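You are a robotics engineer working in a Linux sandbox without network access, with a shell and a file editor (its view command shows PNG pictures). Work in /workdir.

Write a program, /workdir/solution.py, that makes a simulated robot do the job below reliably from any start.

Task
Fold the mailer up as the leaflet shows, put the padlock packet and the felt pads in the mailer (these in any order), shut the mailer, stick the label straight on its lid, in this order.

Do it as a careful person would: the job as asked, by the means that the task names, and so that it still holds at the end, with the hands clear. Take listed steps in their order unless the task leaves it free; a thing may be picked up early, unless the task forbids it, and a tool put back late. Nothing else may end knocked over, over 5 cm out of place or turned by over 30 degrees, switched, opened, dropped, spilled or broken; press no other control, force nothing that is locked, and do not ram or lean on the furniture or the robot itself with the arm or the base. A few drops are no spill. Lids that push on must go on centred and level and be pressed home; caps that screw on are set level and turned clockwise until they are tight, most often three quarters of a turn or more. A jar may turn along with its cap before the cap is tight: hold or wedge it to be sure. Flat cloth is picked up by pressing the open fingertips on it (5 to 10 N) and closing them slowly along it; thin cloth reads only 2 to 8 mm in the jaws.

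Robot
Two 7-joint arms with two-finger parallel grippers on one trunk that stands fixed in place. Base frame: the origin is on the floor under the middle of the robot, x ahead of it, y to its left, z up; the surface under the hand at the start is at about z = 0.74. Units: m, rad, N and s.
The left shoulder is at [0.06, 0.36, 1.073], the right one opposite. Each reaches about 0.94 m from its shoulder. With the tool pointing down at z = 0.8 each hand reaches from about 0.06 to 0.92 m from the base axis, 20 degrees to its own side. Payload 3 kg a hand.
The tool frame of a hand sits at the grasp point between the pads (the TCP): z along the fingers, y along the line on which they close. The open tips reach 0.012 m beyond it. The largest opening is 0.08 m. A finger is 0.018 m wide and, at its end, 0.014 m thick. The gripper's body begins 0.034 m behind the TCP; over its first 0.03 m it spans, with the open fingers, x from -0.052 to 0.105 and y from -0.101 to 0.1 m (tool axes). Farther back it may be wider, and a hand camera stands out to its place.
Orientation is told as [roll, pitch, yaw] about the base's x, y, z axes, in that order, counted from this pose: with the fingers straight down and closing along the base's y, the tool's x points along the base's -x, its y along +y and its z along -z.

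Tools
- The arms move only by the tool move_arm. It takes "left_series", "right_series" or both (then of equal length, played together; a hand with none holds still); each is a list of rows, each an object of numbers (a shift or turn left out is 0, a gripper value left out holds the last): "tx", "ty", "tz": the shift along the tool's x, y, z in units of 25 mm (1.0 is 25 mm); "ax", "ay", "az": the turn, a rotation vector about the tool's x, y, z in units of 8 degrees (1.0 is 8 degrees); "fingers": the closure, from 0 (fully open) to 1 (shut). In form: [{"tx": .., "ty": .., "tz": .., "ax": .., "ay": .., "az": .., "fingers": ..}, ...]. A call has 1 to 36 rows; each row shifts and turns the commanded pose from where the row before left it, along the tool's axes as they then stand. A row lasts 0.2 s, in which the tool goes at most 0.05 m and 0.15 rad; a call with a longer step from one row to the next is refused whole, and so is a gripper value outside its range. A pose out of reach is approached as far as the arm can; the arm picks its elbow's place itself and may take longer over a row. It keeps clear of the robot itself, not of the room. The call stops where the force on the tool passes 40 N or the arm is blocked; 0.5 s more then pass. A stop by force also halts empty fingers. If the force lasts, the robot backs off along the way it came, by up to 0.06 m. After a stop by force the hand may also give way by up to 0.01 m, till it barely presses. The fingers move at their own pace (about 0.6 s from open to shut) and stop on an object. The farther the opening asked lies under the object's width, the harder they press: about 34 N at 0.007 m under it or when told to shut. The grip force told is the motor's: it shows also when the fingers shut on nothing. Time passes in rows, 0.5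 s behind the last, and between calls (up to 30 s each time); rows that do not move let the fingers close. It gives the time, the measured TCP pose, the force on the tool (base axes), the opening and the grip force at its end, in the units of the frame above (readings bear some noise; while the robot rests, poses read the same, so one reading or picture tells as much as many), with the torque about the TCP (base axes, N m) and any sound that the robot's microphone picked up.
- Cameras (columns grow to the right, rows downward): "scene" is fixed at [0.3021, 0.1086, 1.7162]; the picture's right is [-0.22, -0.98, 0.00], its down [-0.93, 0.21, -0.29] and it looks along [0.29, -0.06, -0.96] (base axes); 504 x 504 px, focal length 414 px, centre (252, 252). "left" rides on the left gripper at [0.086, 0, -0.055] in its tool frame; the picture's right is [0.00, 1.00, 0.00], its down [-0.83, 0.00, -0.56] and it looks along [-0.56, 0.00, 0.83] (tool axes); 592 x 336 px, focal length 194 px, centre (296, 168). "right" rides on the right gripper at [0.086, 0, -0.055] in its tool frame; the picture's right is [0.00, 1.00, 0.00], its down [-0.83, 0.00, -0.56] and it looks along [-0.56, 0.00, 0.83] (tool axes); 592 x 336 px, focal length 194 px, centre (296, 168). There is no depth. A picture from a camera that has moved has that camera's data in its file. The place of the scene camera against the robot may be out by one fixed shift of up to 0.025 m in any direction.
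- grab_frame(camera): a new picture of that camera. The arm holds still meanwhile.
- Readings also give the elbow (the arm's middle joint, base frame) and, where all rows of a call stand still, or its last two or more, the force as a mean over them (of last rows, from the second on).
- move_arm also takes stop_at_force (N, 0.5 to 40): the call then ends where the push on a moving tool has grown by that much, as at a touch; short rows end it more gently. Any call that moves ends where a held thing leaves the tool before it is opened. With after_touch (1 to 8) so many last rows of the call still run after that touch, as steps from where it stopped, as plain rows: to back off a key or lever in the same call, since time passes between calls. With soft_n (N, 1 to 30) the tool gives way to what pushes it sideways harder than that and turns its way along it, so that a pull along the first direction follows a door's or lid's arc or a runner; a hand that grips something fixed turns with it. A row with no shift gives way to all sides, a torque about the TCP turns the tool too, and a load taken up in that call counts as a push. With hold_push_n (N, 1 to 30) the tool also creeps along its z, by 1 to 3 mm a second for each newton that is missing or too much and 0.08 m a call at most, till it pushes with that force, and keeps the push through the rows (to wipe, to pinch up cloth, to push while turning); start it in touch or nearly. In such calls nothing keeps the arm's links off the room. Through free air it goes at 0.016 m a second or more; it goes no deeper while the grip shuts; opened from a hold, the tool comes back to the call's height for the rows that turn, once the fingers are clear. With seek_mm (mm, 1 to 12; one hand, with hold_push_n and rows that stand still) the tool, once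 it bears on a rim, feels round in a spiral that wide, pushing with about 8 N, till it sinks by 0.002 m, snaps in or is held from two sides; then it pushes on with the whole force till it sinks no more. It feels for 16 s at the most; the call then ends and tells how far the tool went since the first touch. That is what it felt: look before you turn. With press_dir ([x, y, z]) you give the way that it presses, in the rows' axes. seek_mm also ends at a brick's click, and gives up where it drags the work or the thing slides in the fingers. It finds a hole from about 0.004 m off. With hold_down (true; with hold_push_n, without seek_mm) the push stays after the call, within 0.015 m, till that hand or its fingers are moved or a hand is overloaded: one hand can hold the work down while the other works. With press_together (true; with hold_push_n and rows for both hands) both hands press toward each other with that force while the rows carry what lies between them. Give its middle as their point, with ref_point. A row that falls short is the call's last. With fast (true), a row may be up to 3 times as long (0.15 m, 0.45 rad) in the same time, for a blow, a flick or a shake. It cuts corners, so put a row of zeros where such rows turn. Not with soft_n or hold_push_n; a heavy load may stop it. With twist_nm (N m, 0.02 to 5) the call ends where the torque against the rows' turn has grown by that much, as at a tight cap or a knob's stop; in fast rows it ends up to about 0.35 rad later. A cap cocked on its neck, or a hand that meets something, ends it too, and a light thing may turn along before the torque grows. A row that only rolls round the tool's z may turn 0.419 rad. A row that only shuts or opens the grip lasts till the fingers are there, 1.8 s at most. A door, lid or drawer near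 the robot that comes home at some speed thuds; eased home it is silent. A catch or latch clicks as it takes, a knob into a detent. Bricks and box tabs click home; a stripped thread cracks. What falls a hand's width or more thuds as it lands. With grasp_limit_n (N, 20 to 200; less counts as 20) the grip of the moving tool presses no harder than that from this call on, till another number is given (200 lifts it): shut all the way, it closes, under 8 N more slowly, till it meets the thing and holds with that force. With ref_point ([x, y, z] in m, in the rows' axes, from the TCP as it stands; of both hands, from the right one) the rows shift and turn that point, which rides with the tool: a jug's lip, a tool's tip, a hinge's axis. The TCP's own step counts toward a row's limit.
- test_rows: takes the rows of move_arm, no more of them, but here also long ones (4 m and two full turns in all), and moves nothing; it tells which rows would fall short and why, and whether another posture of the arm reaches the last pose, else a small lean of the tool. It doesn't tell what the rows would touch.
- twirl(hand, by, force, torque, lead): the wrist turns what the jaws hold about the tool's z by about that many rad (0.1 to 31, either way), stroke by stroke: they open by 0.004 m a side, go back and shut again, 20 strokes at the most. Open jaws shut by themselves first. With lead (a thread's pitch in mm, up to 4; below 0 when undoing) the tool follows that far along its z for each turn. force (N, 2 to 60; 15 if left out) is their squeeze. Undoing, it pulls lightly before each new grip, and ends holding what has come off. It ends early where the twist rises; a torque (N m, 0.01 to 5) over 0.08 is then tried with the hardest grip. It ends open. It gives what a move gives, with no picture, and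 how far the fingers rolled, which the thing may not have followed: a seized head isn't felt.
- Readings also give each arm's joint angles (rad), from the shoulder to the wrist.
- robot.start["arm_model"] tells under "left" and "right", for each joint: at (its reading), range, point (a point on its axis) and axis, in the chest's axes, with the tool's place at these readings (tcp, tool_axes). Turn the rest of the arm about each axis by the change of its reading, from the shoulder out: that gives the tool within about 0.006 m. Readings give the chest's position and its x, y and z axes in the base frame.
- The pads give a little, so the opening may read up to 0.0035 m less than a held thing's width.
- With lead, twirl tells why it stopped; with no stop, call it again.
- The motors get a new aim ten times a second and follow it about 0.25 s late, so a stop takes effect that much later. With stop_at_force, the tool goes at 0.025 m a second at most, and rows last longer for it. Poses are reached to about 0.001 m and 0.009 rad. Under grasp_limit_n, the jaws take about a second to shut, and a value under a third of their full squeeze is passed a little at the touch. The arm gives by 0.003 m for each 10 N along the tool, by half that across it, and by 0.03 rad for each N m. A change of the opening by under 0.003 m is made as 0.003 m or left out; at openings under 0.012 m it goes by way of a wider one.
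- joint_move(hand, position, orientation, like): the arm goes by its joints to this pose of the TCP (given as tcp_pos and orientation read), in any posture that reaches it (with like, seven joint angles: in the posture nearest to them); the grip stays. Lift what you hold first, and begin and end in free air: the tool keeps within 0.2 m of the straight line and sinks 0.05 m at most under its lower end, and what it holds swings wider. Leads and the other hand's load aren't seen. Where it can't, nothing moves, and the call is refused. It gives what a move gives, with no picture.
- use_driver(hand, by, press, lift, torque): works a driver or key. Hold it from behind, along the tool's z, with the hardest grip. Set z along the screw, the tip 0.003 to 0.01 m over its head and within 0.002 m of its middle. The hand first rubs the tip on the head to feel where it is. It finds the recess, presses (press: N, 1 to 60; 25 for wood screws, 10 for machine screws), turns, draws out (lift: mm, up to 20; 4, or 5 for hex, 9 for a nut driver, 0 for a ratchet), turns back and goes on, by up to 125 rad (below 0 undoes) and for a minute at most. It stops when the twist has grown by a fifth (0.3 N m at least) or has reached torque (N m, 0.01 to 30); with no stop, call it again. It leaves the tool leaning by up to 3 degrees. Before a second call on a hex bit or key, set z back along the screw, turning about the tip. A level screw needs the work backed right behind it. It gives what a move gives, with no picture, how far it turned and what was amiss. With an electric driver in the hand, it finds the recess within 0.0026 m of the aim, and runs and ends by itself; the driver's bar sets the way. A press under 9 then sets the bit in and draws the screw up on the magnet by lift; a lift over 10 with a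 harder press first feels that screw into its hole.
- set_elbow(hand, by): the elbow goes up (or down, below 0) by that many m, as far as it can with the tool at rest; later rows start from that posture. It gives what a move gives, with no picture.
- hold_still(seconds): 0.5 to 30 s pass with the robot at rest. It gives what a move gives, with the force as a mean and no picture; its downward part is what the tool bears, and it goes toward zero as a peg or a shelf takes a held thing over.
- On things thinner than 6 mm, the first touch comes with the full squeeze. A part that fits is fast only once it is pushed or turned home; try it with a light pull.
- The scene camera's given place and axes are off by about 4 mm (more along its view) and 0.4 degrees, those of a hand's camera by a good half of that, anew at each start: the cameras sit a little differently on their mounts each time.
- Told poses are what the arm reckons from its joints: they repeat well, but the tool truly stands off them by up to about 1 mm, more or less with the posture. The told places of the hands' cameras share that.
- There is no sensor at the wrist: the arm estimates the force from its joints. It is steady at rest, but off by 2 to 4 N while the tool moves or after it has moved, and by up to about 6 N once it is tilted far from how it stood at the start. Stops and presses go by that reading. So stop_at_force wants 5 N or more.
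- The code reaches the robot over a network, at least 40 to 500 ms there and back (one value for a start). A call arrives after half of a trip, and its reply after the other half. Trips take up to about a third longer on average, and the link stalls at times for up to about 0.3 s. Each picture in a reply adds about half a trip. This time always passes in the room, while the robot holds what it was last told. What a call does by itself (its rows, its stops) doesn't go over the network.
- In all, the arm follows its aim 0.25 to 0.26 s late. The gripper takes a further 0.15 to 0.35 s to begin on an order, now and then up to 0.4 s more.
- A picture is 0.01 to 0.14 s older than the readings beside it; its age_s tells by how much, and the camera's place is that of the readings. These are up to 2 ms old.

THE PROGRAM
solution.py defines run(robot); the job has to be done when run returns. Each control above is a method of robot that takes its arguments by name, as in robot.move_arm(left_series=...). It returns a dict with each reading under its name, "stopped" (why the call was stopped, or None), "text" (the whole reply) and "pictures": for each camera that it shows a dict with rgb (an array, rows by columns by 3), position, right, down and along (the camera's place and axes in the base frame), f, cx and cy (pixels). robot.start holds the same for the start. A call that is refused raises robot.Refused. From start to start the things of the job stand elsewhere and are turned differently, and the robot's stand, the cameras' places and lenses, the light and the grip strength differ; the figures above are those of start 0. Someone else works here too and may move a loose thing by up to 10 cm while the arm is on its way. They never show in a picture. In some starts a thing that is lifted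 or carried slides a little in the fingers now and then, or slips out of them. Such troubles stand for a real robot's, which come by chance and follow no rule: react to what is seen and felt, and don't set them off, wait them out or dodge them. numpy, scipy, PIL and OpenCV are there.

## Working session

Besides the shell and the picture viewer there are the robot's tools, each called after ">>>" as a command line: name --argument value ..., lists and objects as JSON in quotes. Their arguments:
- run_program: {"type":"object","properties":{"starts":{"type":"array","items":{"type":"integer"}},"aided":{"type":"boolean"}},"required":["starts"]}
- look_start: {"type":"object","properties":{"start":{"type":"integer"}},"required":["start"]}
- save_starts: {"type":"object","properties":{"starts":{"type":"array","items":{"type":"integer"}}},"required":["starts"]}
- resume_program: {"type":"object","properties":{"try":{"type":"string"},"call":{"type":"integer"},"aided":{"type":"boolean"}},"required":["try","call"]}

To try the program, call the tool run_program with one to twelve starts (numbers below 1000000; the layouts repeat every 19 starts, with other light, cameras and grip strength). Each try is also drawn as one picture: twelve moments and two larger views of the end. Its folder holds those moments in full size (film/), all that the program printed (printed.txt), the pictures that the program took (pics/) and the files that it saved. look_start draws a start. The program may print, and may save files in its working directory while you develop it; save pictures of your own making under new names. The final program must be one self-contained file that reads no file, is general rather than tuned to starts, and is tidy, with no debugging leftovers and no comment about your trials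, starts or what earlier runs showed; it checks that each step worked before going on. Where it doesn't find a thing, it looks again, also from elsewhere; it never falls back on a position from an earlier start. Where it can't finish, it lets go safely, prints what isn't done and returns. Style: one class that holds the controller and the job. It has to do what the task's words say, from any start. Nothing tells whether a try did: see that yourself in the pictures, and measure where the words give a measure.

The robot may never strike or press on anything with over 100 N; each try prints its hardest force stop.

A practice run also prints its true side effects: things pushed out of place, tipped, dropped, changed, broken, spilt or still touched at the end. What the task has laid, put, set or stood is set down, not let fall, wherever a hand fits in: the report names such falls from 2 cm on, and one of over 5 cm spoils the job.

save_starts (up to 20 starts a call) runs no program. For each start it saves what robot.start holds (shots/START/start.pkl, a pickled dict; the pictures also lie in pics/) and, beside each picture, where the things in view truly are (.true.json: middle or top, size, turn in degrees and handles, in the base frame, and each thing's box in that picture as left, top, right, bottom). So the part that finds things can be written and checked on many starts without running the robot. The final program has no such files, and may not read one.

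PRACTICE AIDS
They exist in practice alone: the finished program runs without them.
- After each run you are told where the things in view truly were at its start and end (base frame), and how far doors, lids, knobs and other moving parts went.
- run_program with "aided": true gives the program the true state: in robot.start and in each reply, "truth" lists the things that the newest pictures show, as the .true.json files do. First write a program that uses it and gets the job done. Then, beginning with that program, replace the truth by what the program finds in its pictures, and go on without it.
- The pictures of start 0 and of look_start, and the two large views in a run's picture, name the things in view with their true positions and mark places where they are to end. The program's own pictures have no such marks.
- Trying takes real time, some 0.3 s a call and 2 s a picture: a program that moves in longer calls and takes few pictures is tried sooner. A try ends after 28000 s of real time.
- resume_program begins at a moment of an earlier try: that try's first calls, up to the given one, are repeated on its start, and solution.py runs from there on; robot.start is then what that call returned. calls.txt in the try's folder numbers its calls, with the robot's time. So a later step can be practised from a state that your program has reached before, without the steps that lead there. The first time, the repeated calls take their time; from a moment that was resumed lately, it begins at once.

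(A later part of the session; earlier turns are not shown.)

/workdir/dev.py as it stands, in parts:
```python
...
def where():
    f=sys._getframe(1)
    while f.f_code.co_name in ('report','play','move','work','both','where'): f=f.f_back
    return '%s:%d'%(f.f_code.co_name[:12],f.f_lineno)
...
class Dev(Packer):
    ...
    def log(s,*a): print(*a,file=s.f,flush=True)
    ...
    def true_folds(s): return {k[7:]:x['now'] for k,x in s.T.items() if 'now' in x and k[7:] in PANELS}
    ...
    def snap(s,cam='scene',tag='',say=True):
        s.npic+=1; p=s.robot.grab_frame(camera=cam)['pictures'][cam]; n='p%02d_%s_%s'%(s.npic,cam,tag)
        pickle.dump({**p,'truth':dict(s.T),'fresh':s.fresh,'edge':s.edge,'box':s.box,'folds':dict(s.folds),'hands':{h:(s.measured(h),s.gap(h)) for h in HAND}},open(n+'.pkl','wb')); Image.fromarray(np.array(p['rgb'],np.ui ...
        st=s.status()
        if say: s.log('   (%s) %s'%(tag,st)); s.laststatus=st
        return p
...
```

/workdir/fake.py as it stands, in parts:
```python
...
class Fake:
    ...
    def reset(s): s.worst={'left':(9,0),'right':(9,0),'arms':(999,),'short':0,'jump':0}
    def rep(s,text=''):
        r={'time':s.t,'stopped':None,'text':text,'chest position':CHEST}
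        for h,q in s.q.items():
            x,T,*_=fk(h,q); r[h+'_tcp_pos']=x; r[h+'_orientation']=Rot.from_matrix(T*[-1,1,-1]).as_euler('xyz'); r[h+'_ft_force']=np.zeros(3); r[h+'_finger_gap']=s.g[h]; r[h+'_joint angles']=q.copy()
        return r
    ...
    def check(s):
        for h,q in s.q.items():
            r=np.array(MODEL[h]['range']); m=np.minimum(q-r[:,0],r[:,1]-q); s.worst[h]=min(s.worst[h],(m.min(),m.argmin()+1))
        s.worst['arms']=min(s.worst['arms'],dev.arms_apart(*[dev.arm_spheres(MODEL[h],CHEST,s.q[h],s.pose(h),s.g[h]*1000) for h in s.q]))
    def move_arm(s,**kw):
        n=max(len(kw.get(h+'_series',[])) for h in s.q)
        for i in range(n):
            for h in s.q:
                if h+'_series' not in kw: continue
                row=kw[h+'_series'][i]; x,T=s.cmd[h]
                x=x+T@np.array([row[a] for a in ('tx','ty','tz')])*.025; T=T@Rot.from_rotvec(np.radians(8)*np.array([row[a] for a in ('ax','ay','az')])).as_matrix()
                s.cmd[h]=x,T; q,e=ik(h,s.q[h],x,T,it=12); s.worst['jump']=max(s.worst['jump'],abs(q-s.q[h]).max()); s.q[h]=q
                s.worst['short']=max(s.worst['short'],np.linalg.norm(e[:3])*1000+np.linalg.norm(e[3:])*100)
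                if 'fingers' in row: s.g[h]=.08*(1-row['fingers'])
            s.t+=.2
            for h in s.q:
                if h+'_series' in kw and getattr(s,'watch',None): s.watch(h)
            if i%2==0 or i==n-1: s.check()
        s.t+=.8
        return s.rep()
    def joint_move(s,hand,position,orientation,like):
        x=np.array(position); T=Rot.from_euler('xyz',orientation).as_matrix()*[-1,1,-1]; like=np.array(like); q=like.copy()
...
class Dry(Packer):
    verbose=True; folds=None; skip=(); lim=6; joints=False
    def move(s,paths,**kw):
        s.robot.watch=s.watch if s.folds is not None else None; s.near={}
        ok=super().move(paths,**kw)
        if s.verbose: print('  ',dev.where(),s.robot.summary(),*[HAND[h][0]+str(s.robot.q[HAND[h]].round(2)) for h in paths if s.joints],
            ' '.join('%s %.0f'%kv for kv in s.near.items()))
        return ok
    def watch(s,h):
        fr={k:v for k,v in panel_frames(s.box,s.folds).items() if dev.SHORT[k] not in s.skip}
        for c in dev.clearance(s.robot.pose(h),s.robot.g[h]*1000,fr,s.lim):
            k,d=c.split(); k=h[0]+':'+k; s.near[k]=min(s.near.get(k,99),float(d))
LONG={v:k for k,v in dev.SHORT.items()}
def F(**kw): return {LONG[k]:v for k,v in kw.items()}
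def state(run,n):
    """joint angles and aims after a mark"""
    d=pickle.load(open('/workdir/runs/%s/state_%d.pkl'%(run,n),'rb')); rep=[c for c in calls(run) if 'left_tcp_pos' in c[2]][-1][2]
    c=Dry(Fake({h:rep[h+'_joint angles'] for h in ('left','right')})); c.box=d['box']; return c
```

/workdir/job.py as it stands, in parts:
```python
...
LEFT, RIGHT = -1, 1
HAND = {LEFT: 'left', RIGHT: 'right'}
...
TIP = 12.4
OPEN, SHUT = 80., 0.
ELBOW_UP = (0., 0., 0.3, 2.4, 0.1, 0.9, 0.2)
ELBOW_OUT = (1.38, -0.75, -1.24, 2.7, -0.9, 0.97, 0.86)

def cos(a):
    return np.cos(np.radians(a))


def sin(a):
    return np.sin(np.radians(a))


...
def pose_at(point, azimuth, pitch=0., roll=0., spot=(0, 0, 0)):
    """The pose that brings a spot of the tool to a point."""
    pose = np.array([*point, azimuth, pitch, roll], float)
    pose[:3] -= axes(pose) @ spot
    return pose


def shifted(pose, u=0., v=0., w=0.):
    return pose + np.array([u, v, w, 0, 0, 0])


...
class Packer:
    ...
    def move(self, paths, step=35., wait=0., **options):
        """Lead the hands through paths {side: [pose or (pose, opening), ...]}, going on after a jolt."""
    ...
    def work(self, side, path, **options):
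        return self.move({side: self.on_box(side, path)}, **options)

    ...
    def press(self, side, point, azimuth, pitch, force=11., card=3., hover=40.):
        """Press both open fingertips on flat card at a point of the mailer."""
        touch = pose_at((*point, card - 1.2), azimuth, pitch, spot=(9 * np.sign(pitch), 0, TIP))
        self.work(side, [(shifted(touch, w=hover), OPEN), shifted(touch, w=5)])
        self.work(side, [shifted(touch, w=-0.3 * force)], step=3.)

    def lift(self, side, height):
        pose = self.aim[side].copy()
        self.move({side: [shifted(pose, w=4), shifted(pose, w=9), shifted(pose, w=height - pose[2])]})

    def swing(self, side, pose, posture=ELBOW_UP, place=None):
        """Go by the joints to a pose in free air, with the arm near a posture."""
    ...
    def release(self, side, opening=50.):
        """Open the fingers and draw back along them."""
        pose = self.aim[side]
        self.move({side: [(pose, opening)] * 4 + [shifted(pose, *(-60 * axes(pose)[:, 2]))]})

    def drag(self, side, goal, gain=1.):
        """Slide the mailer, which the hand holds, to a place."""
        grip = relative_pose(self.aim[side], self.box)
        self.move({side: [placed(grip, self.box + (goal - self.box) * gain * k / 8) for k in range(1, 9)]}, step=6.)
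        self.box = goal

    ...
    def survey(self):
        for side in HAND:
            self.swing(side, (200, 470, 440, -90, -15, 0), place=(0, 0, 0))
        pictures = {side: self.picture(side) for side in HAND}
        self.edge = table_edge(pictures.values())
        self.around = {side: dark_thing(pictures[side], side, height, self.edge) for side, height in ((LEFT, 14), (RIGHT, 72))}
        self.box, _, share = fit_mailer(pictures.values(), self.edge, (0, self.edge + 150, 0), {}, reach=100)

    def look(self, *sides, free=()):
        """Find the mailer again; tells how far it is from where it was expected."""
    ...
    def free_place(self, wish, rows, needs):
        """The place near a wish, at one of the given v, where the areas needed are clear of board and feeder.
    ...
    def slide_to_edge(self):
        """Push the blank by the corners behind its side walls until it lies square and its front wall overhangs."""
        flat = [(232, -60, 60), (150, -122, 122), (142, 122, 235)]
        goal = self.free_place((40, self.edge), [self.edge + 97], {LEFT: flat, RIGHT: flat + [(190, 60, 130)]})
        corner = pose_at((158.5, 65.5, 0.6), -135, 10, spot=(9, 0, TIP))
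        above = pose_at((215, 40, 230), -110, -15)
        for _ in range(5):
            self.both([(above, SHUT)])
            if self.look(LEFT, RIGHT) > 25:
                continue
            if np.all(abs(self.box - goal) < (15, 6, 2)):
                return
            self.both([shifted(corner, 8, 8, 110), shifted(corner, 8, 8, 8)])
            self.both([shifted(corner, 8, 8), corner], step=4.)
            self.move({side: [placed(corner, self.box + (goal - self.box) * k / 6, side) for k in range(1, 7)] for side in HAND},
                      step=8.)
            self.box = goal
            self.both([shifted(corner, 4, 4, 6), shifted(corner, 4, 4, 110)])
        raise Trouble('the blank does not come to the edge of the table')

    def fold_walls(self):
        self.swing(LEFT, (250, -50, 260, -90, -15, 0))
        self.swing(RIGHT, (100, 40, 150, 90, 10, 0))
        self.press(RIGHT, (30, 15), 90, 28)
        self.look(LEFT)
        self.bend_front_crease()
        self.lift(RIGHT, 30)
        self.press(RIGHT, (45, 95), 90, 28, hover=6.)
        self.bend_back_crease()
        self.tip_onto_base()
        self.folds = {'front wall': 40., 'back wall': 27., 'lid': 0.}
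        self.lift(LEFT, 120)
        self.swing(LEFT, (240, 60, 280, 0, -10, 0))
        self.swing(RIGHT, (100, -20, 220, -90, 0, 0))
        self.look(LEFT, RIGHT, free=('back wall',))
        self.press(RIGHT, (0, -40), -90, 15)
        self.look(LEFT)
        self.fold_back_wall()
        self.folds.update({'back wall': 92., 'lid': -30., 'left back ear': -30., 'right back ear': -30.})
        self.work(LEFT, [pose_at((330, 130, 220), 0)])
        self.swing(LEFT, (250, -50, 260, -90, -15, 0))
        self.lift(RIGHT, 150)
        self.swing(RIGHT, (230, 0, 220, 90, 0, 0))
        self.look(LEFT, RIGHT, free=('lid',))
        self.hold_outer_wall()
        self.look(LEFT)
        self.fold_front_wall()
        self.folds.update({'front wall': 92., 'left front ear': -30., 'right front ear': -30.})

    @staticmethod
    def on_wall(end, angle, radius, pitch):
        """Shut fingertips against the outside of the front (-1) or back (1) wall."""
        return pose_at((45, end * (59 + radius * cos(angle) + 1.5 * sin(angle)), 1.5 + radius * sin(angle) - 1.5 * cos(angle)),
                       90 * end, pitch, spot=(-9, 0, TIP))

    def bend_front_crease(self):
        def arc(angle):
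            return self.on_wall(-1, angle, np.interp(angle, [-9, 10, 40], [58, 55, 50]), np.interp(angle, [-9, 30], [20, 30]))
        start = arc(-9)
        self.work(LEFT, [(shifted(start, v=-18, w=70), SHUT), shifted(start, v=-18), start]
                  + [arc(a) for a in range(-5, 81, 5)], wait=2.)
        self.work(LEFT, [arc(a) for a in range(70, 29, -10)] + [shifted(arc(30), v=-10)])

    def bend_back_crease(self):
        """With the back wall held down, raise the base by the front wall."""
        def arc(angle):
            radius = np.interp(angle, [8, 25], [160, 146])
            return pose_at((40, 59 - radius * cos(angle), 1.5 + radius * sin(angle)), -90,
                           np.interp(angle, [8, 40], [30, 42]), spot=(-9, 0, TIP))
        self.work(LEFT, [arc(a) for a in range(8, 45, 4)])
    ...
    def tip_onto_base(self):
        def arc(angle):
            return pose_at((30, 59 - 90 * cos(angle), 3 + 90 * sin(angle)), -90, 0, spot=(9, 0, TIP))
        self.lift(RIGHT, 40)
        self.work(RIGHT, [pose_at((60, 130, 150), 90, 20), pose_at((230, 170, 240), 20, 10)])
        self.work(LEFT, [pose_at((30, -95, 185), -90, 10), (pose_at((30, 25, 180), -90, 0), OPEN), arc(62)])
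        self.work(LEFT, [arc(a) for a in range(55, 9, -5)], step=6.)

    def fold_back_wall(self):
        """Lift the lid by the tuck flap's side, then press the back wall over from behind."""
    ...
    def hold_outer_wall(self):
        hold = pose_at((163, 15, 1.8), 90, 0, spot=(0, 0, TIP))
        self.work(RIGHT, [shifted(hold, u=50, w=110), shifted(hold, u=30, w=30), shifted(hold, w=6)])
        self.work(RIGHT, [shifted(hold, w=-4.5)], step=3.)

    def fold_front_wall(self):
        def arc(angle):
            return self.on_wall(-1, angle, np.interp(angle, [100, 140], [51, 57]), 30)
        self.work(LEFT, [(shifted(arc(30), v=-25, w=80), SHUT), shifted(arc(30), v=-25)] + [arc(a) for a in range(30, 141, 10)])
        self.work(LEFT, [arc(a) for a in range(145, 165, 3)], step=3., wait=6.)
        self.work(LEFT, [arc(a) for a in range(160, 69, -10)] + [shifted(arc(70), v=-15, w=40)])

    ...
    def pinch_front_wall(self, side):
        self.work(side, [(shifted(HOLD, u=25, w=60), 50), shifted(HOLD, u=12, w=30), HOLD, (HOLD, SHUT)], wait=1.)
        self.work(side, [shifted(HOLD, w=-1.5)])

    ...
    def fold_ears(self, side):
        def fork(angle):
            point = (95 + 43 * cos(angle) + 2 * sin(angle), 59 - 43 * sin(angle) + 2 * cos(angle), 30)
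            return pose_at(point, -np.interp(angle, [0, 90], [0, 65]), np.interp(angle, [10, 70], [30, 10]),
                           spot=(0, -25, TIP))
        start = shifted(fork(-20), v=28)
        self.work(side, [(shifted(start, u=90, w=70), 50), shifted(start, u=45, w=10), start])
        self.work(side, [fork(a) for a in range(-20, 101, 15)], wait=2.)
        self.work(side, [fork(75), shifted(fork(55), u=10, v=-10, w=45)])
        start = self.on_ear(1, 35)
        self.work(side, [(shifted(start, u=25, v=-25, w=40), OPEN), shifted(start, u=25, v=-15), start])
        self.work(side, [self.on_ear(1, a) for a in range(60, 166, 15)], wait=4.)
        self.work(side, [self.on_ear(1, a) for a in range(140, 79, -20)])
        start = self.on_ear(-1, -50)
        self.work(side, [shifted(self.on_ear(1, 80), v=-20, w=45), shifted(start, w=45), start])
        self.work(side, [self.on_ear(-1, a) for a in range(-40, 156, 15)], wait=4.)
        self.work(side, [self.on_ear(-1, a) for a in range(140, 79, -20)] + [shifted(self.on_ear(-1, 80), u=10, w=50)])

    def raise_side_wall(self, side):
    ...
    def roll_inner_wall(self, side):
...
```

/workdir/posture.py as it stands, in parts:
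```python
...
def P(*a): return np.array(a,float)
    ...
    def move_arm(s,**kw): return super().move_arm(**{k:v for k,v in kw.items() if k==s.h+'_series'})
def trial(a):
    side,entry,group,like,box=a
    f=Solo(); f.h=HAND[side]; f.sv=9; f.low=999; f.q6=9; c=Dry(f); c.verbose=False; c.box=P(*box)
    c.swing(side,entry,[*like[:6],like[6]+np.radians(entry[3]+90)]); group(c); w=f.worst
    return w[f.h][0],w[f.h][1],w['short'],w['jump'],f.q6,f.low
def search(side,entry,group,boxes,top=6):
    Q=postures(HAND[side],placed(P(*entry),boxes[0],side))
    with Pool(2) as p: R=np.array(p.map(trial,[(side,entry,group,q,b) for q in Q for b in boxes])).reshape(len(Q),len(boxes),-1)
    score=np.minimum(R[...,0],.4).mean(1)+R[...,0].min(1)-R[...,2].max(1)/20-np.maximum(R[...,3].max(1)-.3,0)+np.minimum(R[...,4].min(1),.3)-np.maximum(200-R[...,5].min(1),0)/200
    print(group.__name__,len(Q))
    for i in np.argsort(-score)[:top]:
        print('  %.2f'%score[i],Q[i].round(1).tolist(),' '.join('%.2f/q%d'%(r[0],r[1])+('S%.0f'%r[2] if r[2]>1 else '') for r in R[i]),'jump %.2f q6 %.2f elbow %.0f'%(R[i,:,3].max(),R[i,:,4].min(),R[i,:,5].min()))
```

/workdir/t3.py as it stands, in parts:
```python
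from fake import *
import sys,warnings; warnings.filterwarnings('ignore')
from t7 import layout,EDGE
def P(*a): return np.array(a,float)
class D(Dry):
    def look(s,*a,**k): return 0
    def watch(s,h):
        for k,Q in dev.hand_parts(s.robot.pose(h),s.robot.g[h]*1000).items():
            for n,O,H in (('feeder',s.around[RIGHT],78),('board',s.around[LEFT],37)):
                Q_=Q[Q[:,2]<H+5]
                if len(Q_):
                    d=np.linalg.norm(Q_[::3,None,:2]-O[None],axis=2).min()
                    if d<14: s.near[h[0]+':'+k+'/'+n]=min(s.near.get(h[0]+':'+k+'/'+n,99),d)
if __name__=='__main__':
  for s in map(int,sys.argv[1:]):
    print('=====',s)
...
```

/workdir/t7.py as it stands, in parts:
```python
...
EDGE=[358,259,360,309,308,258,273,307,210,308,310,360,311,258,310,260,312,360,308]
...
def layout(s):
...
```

```bash
cd /workdir; python3 - <<'EOF'
s=open('job.py').read()
s=s.replace("ELBOW_OUT = (","ELBOW_IN = (-0.5, -0.8, 1.1, 2.7, 0.85, 1., -0.1)\nELBOW_OUT = (")
s=s.replace("corner = pose_at((158.5, 65.5, 0.6), -135, 10, spot=(9, 0, TIP))","corner = pose_at((162, 64.3, 0.6), 60, -18, spot=(-9, 0, TIP))")
s=s.replace("above = pose_at((215, 40, 230), -110, -15)\n","above = pose_at((210, 80, 230), 45, -15)\n        for side in HAND:\n            self.swing(side, above)\n")
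s=s.replace("""90 * end, pitch, spot=(-9, 0, TIP))""","""90, end * pitch, spot=(-9 * end, 0, TIP))""")
s=s.replace("""1.5 + radius * sin(angle)), -90,
                           np.interp(angle, [8, 40], [30, 42]), spot=(-9, 0, TIP))""","""1.5 + radius * sin(angle)), 90,
                           -np.interp(angle, [8, 40], [30, 42]), spot=(9, 0, TIP))""")
s=s.replace("3 + 90 * sin(angle)), -90, 0, spot=(9, 0, TIP))","3 + 90 * sin(angle)), 90, 0, spot=(-9, 0, TIP))")
s=s.replace("[pose_at((30, -95, 185), -90, 10), (pose_at((30, 25, 180), -90, 0), OPEN), arc(62)]","[pose_at((30, -95, 185), 90, -10), (pose_at((30, 25, 180), 90, 0), OPEN), arc(62)]")
s=s.replace("[pose_at((60, 130, 150), 90, 20), pose_at((230, 170, 240), 20, 10)]","[pose_at((60, 130, 150), 90, 20), pose_at((260, 150, 240), 45, -10)]")
a=s.index('    def fold_walls'); b=s.index('    @staticmethod\n    def on_wall')
s=s[:a]+'''    def fold_walls(self):
        self.work(LEFT, [pose_at((260, -30, 230), 10, -10)])
        self.work(RIGHT, [pose_at((70, 50, 150), 90, 10)])
        self.press(RIGHT, (30, 25), 90, 28)
        self.look(LEFT)
        self.work(LEFT, [pose_at((200, -100, 160), 70, -15)])
        self.bend_front_crease()
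        self.lift(RIGHT, 30)
        self.press(RIGHT, (45, 95), 90, 28, hover=6.)
        self.bend_back_crease()
        self.tip_onto_base()
        self.folds = {'front wall': 40., 'back wall': 27., 'lid': 0.}
        self.lift(LEFT, 120)
        self.swing(LEFT, (260, 60, 260, 0, -10, 0))
        self.swing(RIGHT, (110, -20, 200, -90, 0, 0), ELBOW_IN)
        self.look(LEFT, RIGHT, free=('back wall',))
        self.press(RIGHT, (10, -40), -90, 15)
        self.look(LEFT)
        self.fold_back_wall()
        self.folds.update({'back wall': 92., 'lid': -30., 'left back ear': -30., 'right back ear': -30.})
        self.work(LEFT, [pose_at((290, 190, 200), 45, 10), pose_at((280, -10, 230), 10, -10)])
        self.lift(RIGHT, 30)
        self.work(RIGHT, [pose_at((20, -60, 120), -90, 10), pose_at((150, -30, 200), -90)])
        self.swing(RIGHT, (250, 10, 220, 90, 0, 0))
        self.look(LEFT, RIGHT, free=('lid',))
        self.hold_outer_wall()
        self.look(LEFT)
        self.work(LEFT, [pose_at((200, -100, 160), 70, -15)])
        self.fold_front_wall()
        self.folds.update({'front wall': 92., 'left front ear': -30., 'right front ear': -30.})

    def fold_sides(self):
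        rows = np.arange(max(410, self.edge + 90), max(460, self.edge + 130), 10)
        hand = [(300, -140, 130), (200, 130, 210)]
        self.lift(LEFT, 200)
        self.swing(LEFT, (150, -40, 200, 0, 10, 0))
        self.pinch_front_wall(LEFT)
        self.lift(RIGHT, 200)
        self.drag(LEFT, self.free_place((50, 460), rows, {LEFT: [(232, -60, 60)], RIGHT: [(232, -90, 60), (145, 60, 130)]}))
        for side in (LEFT, RIGHT):
            self.swing(-side, (170, -40, 200, 0, 10, 0), ELBOW_OUT)
            self.pinch_front_wall(-side)
            self.release(side)
            self.work(side, [pose_at((220, -20, 200), 0, 0)])
            if side == RIGHT:
                self.drag(LEFT, self.free_place((-50, 460), rows, {LEFT: [(105, -60, 60)], RIGHT: hand}))
            self.swing(side, (250, 0, 200, -30, 0, 0), ELBOW_OUT)
            self.look(side)
            self.fold_ears(side)
            self.raise_side_wall(side)
            self.roll_inner_wall(side)
            self.folds.update({f'{HAND[side]} {part}': 90. for part in ('front ear', 'back ear', 'outer wall', 'wall top', 'inner wall')})
            self.move({-side: [(self.aim[-side], SHUT)]}, wait=0.6)
            self.work(side, [pose_at((150, -20, 200), -90)])

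'''+s[b:]
open('job.py','w').write(s)
s=open('t3.py').read()
s=s[:s.index("if __name__")]+'''    def move(s,paths,**kw):
        s.robot.watch=s.watch; s.near={}; s.robot.reset(); Packer.move(s,paths,**kw); w=s.robot.worst; o=''
        for h in paths:
            if w[HAND[h]][0]<0.06: o+=' %s:q%d'%(HAND[h][0],w[HAND[h]][1])
        if w['arms'][0]<(45 if {*w['arms'][1:]}&{'l6','plate','fore','elbow','upper'} else 4): o+=' arms %.0f %s/%s'%w['arms']
        if w['short']>1: o+=' SHORT %.0f'%w['short']
        if w['jump']>.6: o+=' jump'
        o+=''.join(' %s %.0f'%kv for kv in s.near.items())
        if o: s.out.append(dev.where()+o)
def one(s):
    c=D(Fake()); c.out=[]; c.box,F_,B=layout(s); c.around={LEFT:B,RIGHT:F_}; c.edge=EDGE[s]
    for h in HAND: c.swing(h,(200,470,440,-90,-15,0),place=(0,0,0))
    c.slide_to_edge(); c.fold_walls(); c.fold_sides()
    return c.out
if __name__=='__main__':
    from multiprocessing import Pool
    S=list(map(int,sys.argv[1:])) or range(19)
    with Pool(2) as p: R=p.map(one,S)
    by={}
    for s,out in zip(S,R):
        for o in out: k,v=o.split(' ',1); by.setdefault(k,[]).append('%d{%s}'%(s,v))
    for k,v in sorted(by.items(),key=lambda kv:int(kv[0].split(':')[1])): print(k,len(v),' '.join(v)[:200])
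'''
open('t3.py','w').write(s)
EOF
time python3 t3.py
```

```text
lift:315 1 8{SHORT 244}
release:329 2 6{r:q1} 8{r:q1}
drag:334 11 5{arms 40 l6/body} 5{l:q1} 6{arms 31 l6/body} 6{l:q1} 7{l:q1} 8{SHORT 268 jump} 8{l:q1} 14{l:q1} 15{arms 26 l6/body} 16{l:q1} 18{l:q1}
slide_to_edg:384 1 6{jump}
slide_to_edg:389 3 1{jump} 9{l:f+/board 5 l:f-/board 7} 12{r:body/feeder 2}
slide_to_edg:390 3 0{l:body/board 4} 9{l:f+/board 6 l:f-/board 6} 12{r:body/feeder 1}
slide_to_edg:391 1 12{r:body/feeder 2}
slide_to_edg:394 1 8{jump}
fold_walls:398 2 8{l:q4} 15{l:q4}
fold_walls:402 15 0{l:q4} 1{l:q4} 3{l:q4} 4{l:q4} 5{l:q4} 6{l:q4 SHORT 30} 7{l:q4} 8{l:q4 SHORT 25} 10{l:q4} 12{l:q4} 13{l:q4} 14{l:q4} 15{l:q4 SHORT 49} 16{l:q4} 18{l:q4}
fold_walls:417 2 8{l:q4} 15{l:q4}
fold_walls:419 1 8{r:q4}
fold_walls:424 16 0{l:q4} 1{l:q4} 3{l:q4} 4{l:q4} 5{l:q4} 6{l:q4 SHORT 26} 7{l:q4} 8{l:q4 SHORT 24} 10{l:q4} 12{l:q4} 13{l:q4} 14{l:q4} 15{l:q4 SHORT 53} 16{l:q4} 17{l:q4} 18{l:q4}
fold_sides:449 2 6{r:q1} 8{r:q1}
bend_front_c:462 15 0{l:q4} 1{l:q4} 3{l:q4} 4{l:q4} 5{l:q4} 6{l:q4 SHORT 19} 7{l:q4} 8{l:q4 SHORT 7} 10{l:q4} 12{l:q4} 13{l:q1} 14{l:q4} 15{l:q4 SHORT 268} 16{l:q4} 18{l:q4}
bend_front_c:464 3 8{l:q2} 13{l:q1} 15{l:q4 SHORT 270}
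bend_back_cr:472 4 5{l:q2} 8{l:q2} 13{l:q1} 15{l:q4 SHORT 269}
bend_back_cr:473 4 5{l:q2} 6{l:q2} 8{l:q2} 15{l:q4 SHORT 230 jump}
bend_back_cr:474 4 5{l:q2} 6{l:q2} 8{l:q2} 13{l:q1}
fold_back_wa:495 1 9{arms 16 body/l6}
fold_back_wa:496 1 9{arms 34 body/l6}
hold_outer_w:504 1 8{SHORT 241}
hold_outer_w:505 1 8{SHORT 247}
fold_front_w:510 15 0{l:q4} 1{l:q4} 3{l:q4} 4{l:q4} 5{l:q2} 6{l:q4 SHORT 15} 7{l:q4} 8{l:q2} 10{l:q4} 12{l:q4} 13{l:q2} 14{l:q4} 15{l:q4 SHORT 71} 16{l:q4} 18{l:q4}
fold_front_w:511 5 5{l:q2} 6{l:q2} 8{l:q2} 13{l:q2} 15{l:q2}
fold_front_w:512 5 5{l:q2} 6{l:q2} 8{l:q2} 13{l:q2} 15{l:q2}
pinch_front_:517 11 5{l:q1} 6{r:q1} 6{l:q1} 7{l:q1} 8{SHORT 346} 8{l:q1 jump} 10{l:q1} 14{l:q1} 15{SHORT 228 jump} 16{l:q1} 18{l:q1}
pinch_front_:518 11 4{l:q1} 5{l:q1} 6{r:q1} 6{l:q1} 7{l:q1} 8{SHORT 347} 8{l:q1} 10{l:q1} 14{l:q1} 16{l:q1} 18{l:q1}
fold_ears:533 16 1{r:cam/feeder 10} 3{l:cam/board 3} 3{r:cam/feeder 7} 6{l:cam/board 6} 6{r:cam/feeder 6} 7{l:cam/board 3} 8{l:cam/board 0} 8{r:cam/feeder 1} 9{l:cam/board 2} 11{l:cam/board 1} 12{l:cam/board 3} 12{r:c
fold_ears:534 34 0{l:q1} 0{r:q1} 1{l:q1} 1{r:q1} 2{l:q1} 2{r:q1} 3{l:q1} 3{r:q1} 4{r:q1} 5{l:q1} 5{r:q1} 6{r:q1} 7{l:q1} 7{r:q1} 8{l:cam/board 1} 8{r:q1} 9{l:q1 l:cam/board 1} 10{l:q1} 10{r:q1} 11{l:q1} 11{r:q1} 12{l:
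fold_ears:535 25 0{r:q1} 1{r:q1} 2{r:q1} 3{r:q1} 4{r:q1} 5{l:q1} 5{r:q1} 6{r:q1} 7{l:q1} 7{r:q1} 8{r:q1} 9{l:q1} 10{l:q1} 10{r:q1} 12{l:q1} 12{r:q1} 13{r:q1} 14{l:q1} 14{r:q1} 15{r:q1} 16{l:q1} 16{r:q1} 17{r:q1} 18{l:
fold_ears:537 3 8{l:f+/board 5} 9{l:f+/board 3} 16{l:f+/board 14}
fold_ears:538 17 1{r:q1} 3{r:q1} 5{l:q1} 7{l:q1} 7{r:q1} 8{r:q1} 10{l:q1} 12{l:q1} 12{r:q1} 13{r:q1} 14{l:q1} 14{r:q1} 16{l:q1} 16{r:q1} 17{r:q1} 18{l:q1} 18{r:q1}
raise_side_w:557 1 6{r:q1}
raise_side_w:559 6 1{l:cam/board 0} 5{l:cam/board 2} 8{l:cam/board 0} 9{l:cam/board 5} 15{l:cam/board 1} 16{l:cam/board 2 l:f+/board 14 l:f-/board 14}
raise_side_w:560 2 6{r:q1} 8{r:q1}
roll_inner_w:570 34 0{l:q1} 0{r:q1} 1{l:q1} 1{r:q1} 2{l:q1} 2{r:q1} 3{l:q1} 3{r:q1} 4{l:q1} 4{r:q1} 5{l:q1} 5{r:q1} 6{r:q1} 7{l:q1} 7{r:q1} 8{r:q1} 9{l:q1} 10{l:q1} 10{r:q1} 11{l:q1} 11{r:q1} 12{l:q1} 12{r:q1} 13{l:q1} 1
roll_inner_w:572 2 6{r:q1} 8{r:q1}
roll_inner_w:574 140 0{l:q1} 0{l:q1} 0{l:q1} 0{l:q1} 0{r:q1} 0{r:q1} 0{r:q1} 0{r:q1} 1{l:q1} 1{l:q1} 1{l:q1} 1{l:q1} 1{r:q1} 1{r:q1} 1{r:q1} 1{r:q1} 2{l:q1} 2{l:q1} 2{l:q1} 2{l:q1} 2{r:q1} 2{r:q1} 2{r:q1} 2{r:q1} 3{l:q1} 
roll_inner_w:575 140 0{l:q1} 0{l:q1} 0{l:q1} 0{l:q1} 0{r:q1} 0{r:q1} 0{r:q1} 0{r:q1} 1{l:q1} 1{l:q1} 1{l:q1} 1{l:q1} 1{r:q1} 1{r:q1} 1{r:q1} 1{r:q1} 2{l:q1} 2{l:q1} 2{l:q1} 2{l:q1} 2{r:q1} 2{r:q1} 2{r:q1} 2{r:q1} 3{l:q1} 
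roll_inner_w:577 140 0{l:q1} 0{l:q1} 0{l:q1} 0{l:q1} 0{r:q1} 0{r:q1} 0{r:q1} 0{r:q1} 1{l:q1} 1{l:q1} 1{l:q1} 1{l:q1} 1{r:q1} 1{r:q1} 1{r:q1} 1{r:q1} 2{l:q1} 2{l:q1} 2{l:q1} 2{l:q1} 2{r:q1} 2{r:q1} 2{r:q1} 2{r:q1} 3{l:q1} 
roll_inner_w:580 140 0{l:q1} 0{l:q1} 0{l:q1} 0{l:q1} 0{r:q1} 0{r:q1} 0{r:q1} 0{r:q1} 1{l:q1} 1{l:q1} 1{l:q1} 1{l:q1} 1{r:q1} 1{r:q1} 1{r:q1} 1{r:q1} 2{l:q1} 2{l:q1} 2{l:q1} 2{l:q1} 2{r:q1} 2{r:q1} 2{r:q1} 2{r:q1} 3{l:q1} 
real	2m28.806s
user	4m8.317s
sys	0m33.336s
```

```bash
cd /workdir; python3 - <<'EOF'
s=open('job.py').read()
s=s.replace("ELBOW_OUT = (1.38, -0.75, -1.24, 2.7, -0.9, 0.97, 0.86)","ELBOW_OUT = (-1.5, 0.75, 1.8, 2.6, -0.9, 1., 0.9)")
open('job.py','w').write(s)
EOF
cat > t5.py <<'EOF'
from posture import *
EDGE=[(30,400,0),(40,307,0),(130,405,0),(-10,457,0),(-20,357,0)]
WORK=[(-50,460,0),(0,410,0),(-130,410,0),(20,480,0),(-130,480,0)]
HOLDW=[(50,460,0),(0,410,0),(130,410,0),(130,480,0),(-20,480,0)]
def front(c): c.bend_front_crease(); c.bend_back_crease(); c.tip_onto_base(); c.lift(LEFT,120)
def fw(c): c.fold_front_wall()
def sidew(c): c.fold_ears(RIGHT); c.raise_side_wall(RIGHT); c.roll_inner_wall(RIGHT)
def pinch(c): c.pinch_front_wall(RIGHT); c.raise_side_wall(LEFT); c.release(RIGHT)
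def carry(c): c.pinch_front_wall(LEFT); c.drag(LEFT,P(50,450,0))
search(LEFT,(150,-30,230,45,-10,0),front,EDGE,4)
search(LEFT,(150,-30,230,45,-10,0),fw,EDGE,4)
search(RIGHT,(230,20,200,-30,0,0),sidew,WORK,5)
search(RIGHT,(150,-30,200,0,10,0),pinch,HOLDW,4)
search(LEFT,(120,-30,200,0,0,0),carry,EDGE,4)
EOF
time python3 t5.py
```

```text
front 21
  0.75 [-1.1, 1.0, 1.9, 2.6, -1.1, 1.3, -0.8] 0.35/q4 0.23/q4 0.59/q2 0.35/q4 0.15/q4 jump 0.26 q6 0.73 elbow 431
  0.71 [-1.0, 1.3, 1.9, 2.6, -1.3, 1.6, -0.8] 0.31/q2 0.25/q4 0.30/q2 0.27/q2 0.15/q4 jump 0.14 q6 1.20 elbow 348
  0.50 [-0.6, -1.3, 1.3, 2.6, 1.1, 1.3, -2.4] 0.17/q2 0.06/q2 0.13/q2 0.24/q2 0.10/q2 jump 0.14 q6 0.50 elbow 280
  0.37 [1.0, -0.3, -0.3, 2.7, -0.4, 0.8, -1.4] 0.26/q4 0.15/q4 0.53/q4 0.28/q4 0.06/q4 jump 0.36 q6 0.14 elbow 552
Still running in the background as job /tmp/bash_jobs.1000/8a742497f9fb (pid 4865).
```

```bash
kill -- -$(cat /tmp/bash_jobs.1000/8a742497f9fb/pid); cd /workdir; cat /tmp/bash_jobs.1000/8a742497f9fb/stderr | tail -5; cat /tmp/bash_jobs.1000/8a742497f9fb/stdout | tail; uptime
```

```text
front 21
  0.75 [-1.1, 1.0, 1.9, 2.6, -1.1, 1.3, -0.8] 0.35/q4 0.23/q4 0.59/q2 0.35/q4 0.15/q4 jump 0.26 q6 0.73 elbow 431
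  0.71 [-1.0, 1.3, 1.9, 2.6, -1.3, 1.6, -0.8] 0.31/q2 0.25/q4 0.30/q2 0.27/q2 0.15/q4 jump 0.14 q6 1.20 elbow 348
  0.50 [-0.6, -1.3, 1.3, 2.6, 1.1, 1.3, -2.4] 0.17/q2 0.06/q2 0.13/q2 0.24/q2 0.10/q2 jump 0.14 q6 0.50 elbow 280
  0.37 [1.0, -0.3, -0.3, 2.7, -0.4, 0.8, -1.4] 0.26/q4 0.15/q4 0.53/q4 0.28/q4 0.06/q4 jump 0.36 q6 0.14 elbow 552
 14:55:45 up  4:06,  0 users,  load average: 2.14, 1.81, 1.15
```

```bash
cd /workdir; sed -i 's/^search(LEFT,(150,-30,230,45,-10,0),front.*//' t5.py; sed -i 's/^def trial(a):/def trial(a):\n    try: return trial_(a)\n    except Exception as e: return 0,0,999,9,0,0\ndef trial_(a):/' posture.py; sed -i '1a import os; os.environ["OMP_NUM_THREADS"]=os.environ["OPENBLAS_NUM_THREADS"]="1"' kin.py; export OMP_NUM_THREADS=1 OPENBLAS_NUM_THREADS=1; time timeout 280 python3 -u t5.py
```

```text
fw 21
  0.72 [-1.0, 1.3, 1.9, 2.6, -1.3, 1.6, -0.8] 0.32/q4 0.27/q4 0.54/q2 0.28/q4 0.14/q4 jump 0.13 q6 1.22 elbow 417
  0.72 [-1.1, 1.0, 1.9, 2.6, -1.1, 1.3, -0.8] 0.33/q4 0.24/q4 0.62/q4 0.30/q4 0.14/q4 jump 0.23 q6 0.77 elbow 481
  0.57 [0.7, -0.3, 0.0, 2.7, -0.2, 0.8, -1.5] 0.26/q4 0.15/q4 0.54/q4 0.26/q4 0.05/q4 jump 0.28 q6 0.37 elbow 555
  0.54 [1.0, -0.3, -0.3, 2.7, -0.4, 0.8, -1.4] 0.27/q4 0.16/q4 0.54/q4 0.27/q4 0.07/q4 jump 0.23 q6 0.24 elbow 553
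real	4m40.015s
user	8m0.358s
sys	0m0.354s
```

```bash
cd /workdir; which gcc cc g++ clang; python3 - <<'EOF'
s=open('job.py').read()
s=s.replace("ELBOW_OUT = (-1.5, 0.75, 1.8, 2.6, -0.9, 1., 0.9)","ELBOW_OUT = (-1.3, 0.9, 1.85, 2.6, -1., 1.2, 1.3)")
s=s.replace("""        self.work(LEFT, [pose_at((260, -30, 230), 10, -10)])
        self.work(RIGHT, [pose_at((70, 50, 150), 90, 10)])
        self.press(RIGHT, (30, 25), 90, 28)
        self.look(LEFT)
        self.work(LEFT, [pose_at((200, -100, 160), 70, -15)])
""","""        self.swing(LEFT, (220, 0, 230, 10, 0, 0), ELBOW_OUT)
        self.work(RIGHT, [pose_at((70, 50, 150), 90, 10)])
        self.press(RIGHT, (30, 25), 90, 28)
        self.look(LEFT)
        self.work(LEFT, [pose_at((130, -70, 190), 60, -5)])
""")
s=s.replace("""        self.work(LEFT, [pose_at((290, 190, 200), 45, 10), pose_at((280, -10, 230), 10, -10)])
""","""        self.work(LEFT, [pose_at((290, 190, 200), 45, 10)])
        self.swing(LEFT, (250, 20, 250, 10, 0, 0), ELBOW_OUT)
""")
s=s.replace("self.work(LEFT, [pose_at((200, -100, 160), 70, -15)])","self.work(LEFT, [pose_at((130, -90, 190), 60, -5)])")
s=s.replace("""        self.lift(LEFT, 200)
        self.swing(LEFT, (150, -40, 200, 0, 10, 0))
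""","""        self.work(LEFT, [pose_at((60, -110, 170), 70), pose_at((80, -70, 170), 0)])
""")
s=s.replace("self.swing(RIGHT, (250, 10, 220, 90, 0, 0))","self.swing(RIGHT, (220, 20, 220, 90, 0, 0))")
open('job.py','w').write(s)
s=open('fake.py').read()
s=s.replace("                row=kw[h+'_series'][i]; x,T=s.cmd[h]\n","                row=kw[h+'_series'][i]; x,T=s.cmd[h]\n                if 'fingers' in row: s.g[h]=.08*(1-row['fingers'])\n                if max(abs(v) for k,v in row.items() if k!='fingers')<1e-6: continue\n                busy=True\n")
s=s.replace("        for i in range(n):\n            for h in s.q:\n                if h+'_series' not in kw","        for i in range(n):\n            busy=False\n            for h in s.q:\n                if h+'_series' not in kw")
s=s.replace("            s.t+=.2\n","            s.t+=.2\n            if not busy or (i%2 and i<n-1): continue\n").replace("            if i%2==0 or i==n-1: s.check()","            s.check()")
s=s.replace("        s.t+=.8\n        return s.rep()","        s.t+=.8\n        return s.rep('click')")
open('fake.py','w').write(s)
s=open('t3.py').read()
s=s.replace("Q_=Q[Q[:,2]<H+5]","Q_=Q[Q[:,2]<H+1]").replace("if d<14","if d<8")
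open('t3.py','w').write(s)
EOF
export OMP_NUM_THREADS=1 OPENBLAS_NUM_THREADS=1; time timeout 500 python3 t3.py 0 1 2 4 5 6 8 9 12 15 16 17
```

```text
lift:315 1 8{SHORT 259 jump}
slide_to_edg:384 1 6{jump}
slide_to_edg:389 3 1{jump} 9{l:f+/board 7 l:f-/board 8} 12{r:body/feeder 2}
slide_to_edg:390 2 9{l:f+/board 6 l:f-/board 6} 12{r:body/feeder 1}
slide_to_edg:391 1 12{r:body/feeder 3}
slide_to_edg:394 1 8{jump}
fold_walls:420 1 8{r:q4}
fold_back_wa:495 1 9{arms 30 body/l6}
fold_back_wa:496 1 9{arms 34 body/l6}
hold_outer_w:504 1 8{SHORT 255}
hold_outer_w:505 1 8{SHORT 262}
pinch_front_:517 3 6{jump} 8{jump} 15{jump}
fold_ears:533 7 6{r:cam/feeder 6} 8{l:cam/board 1} 8{r:cam/feeder 3} 9{l:cam/board 2} 12{l:cam/board 5} 12{r:cam/feeder 1} 16{l:cam/board 1}
fold_ears:534 3 8{l:cam/board 1} 9{l:cam/board 1} 16{l:cam/board 2}which: no gcc in (/usr/local/sbin:/usr/local/bin:/usr/sbin:/usr/bin:/sbin:/bin)
which: no cc in (/usr/local/sbin:/usr/local/bin:/usr/sbin:/usr/bin:/sbin:/bin)
which: no g++ in (/usr/local/sbin:/usr/local/bin:/usr/sbin:/usr/bin:/sbin:/bin)
which: no clang in (/usr/local/sbin:/usr/local/bin:/usr/sbin:/usr/bin:/sbin:/bin)

real	1m53.567s
user	2m53.205s
sys	0m26.444s
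```

```bash
cd /workdir; python3 - <<'EOF'
s=open('job.py').read()
s=s.replace("2 * cos(angle), 30)\n","2 * cos(angle), 34)\n").replace("np.interp(angle, [10, 70], [30, 10])","np.interp(angle, [10, 70], [24, 10])")
s=s.replace("[(shifted(start, u=90, w=70), 50), shifted(start, u=45, w=10), start]","[(shifted(start, u=70, w=90), 50), shifted(start, u=35, w=15), start]")
s=s.replace("hand = [(300, -140, 130), (200, 130, 210)]","hand = [(305, -140, 150), (200, 150, 230)]")
open('job.py','w').write(s)
EOF
cat > solution.py <<'EOF'
import sys; sys.path.insert(0,'/workdir')
from dev import *
def run(robot):
    c=Dev(robot); c.quiet=True
    c.survey(); c.log('edge',c.edge)
    c.slide_to_edge()
    c.fold_walls()
    if c.true_folds()['back wall']<60: return
    c.fold_sides()
    c.snap()
EOF
```

```text
(no output)
```

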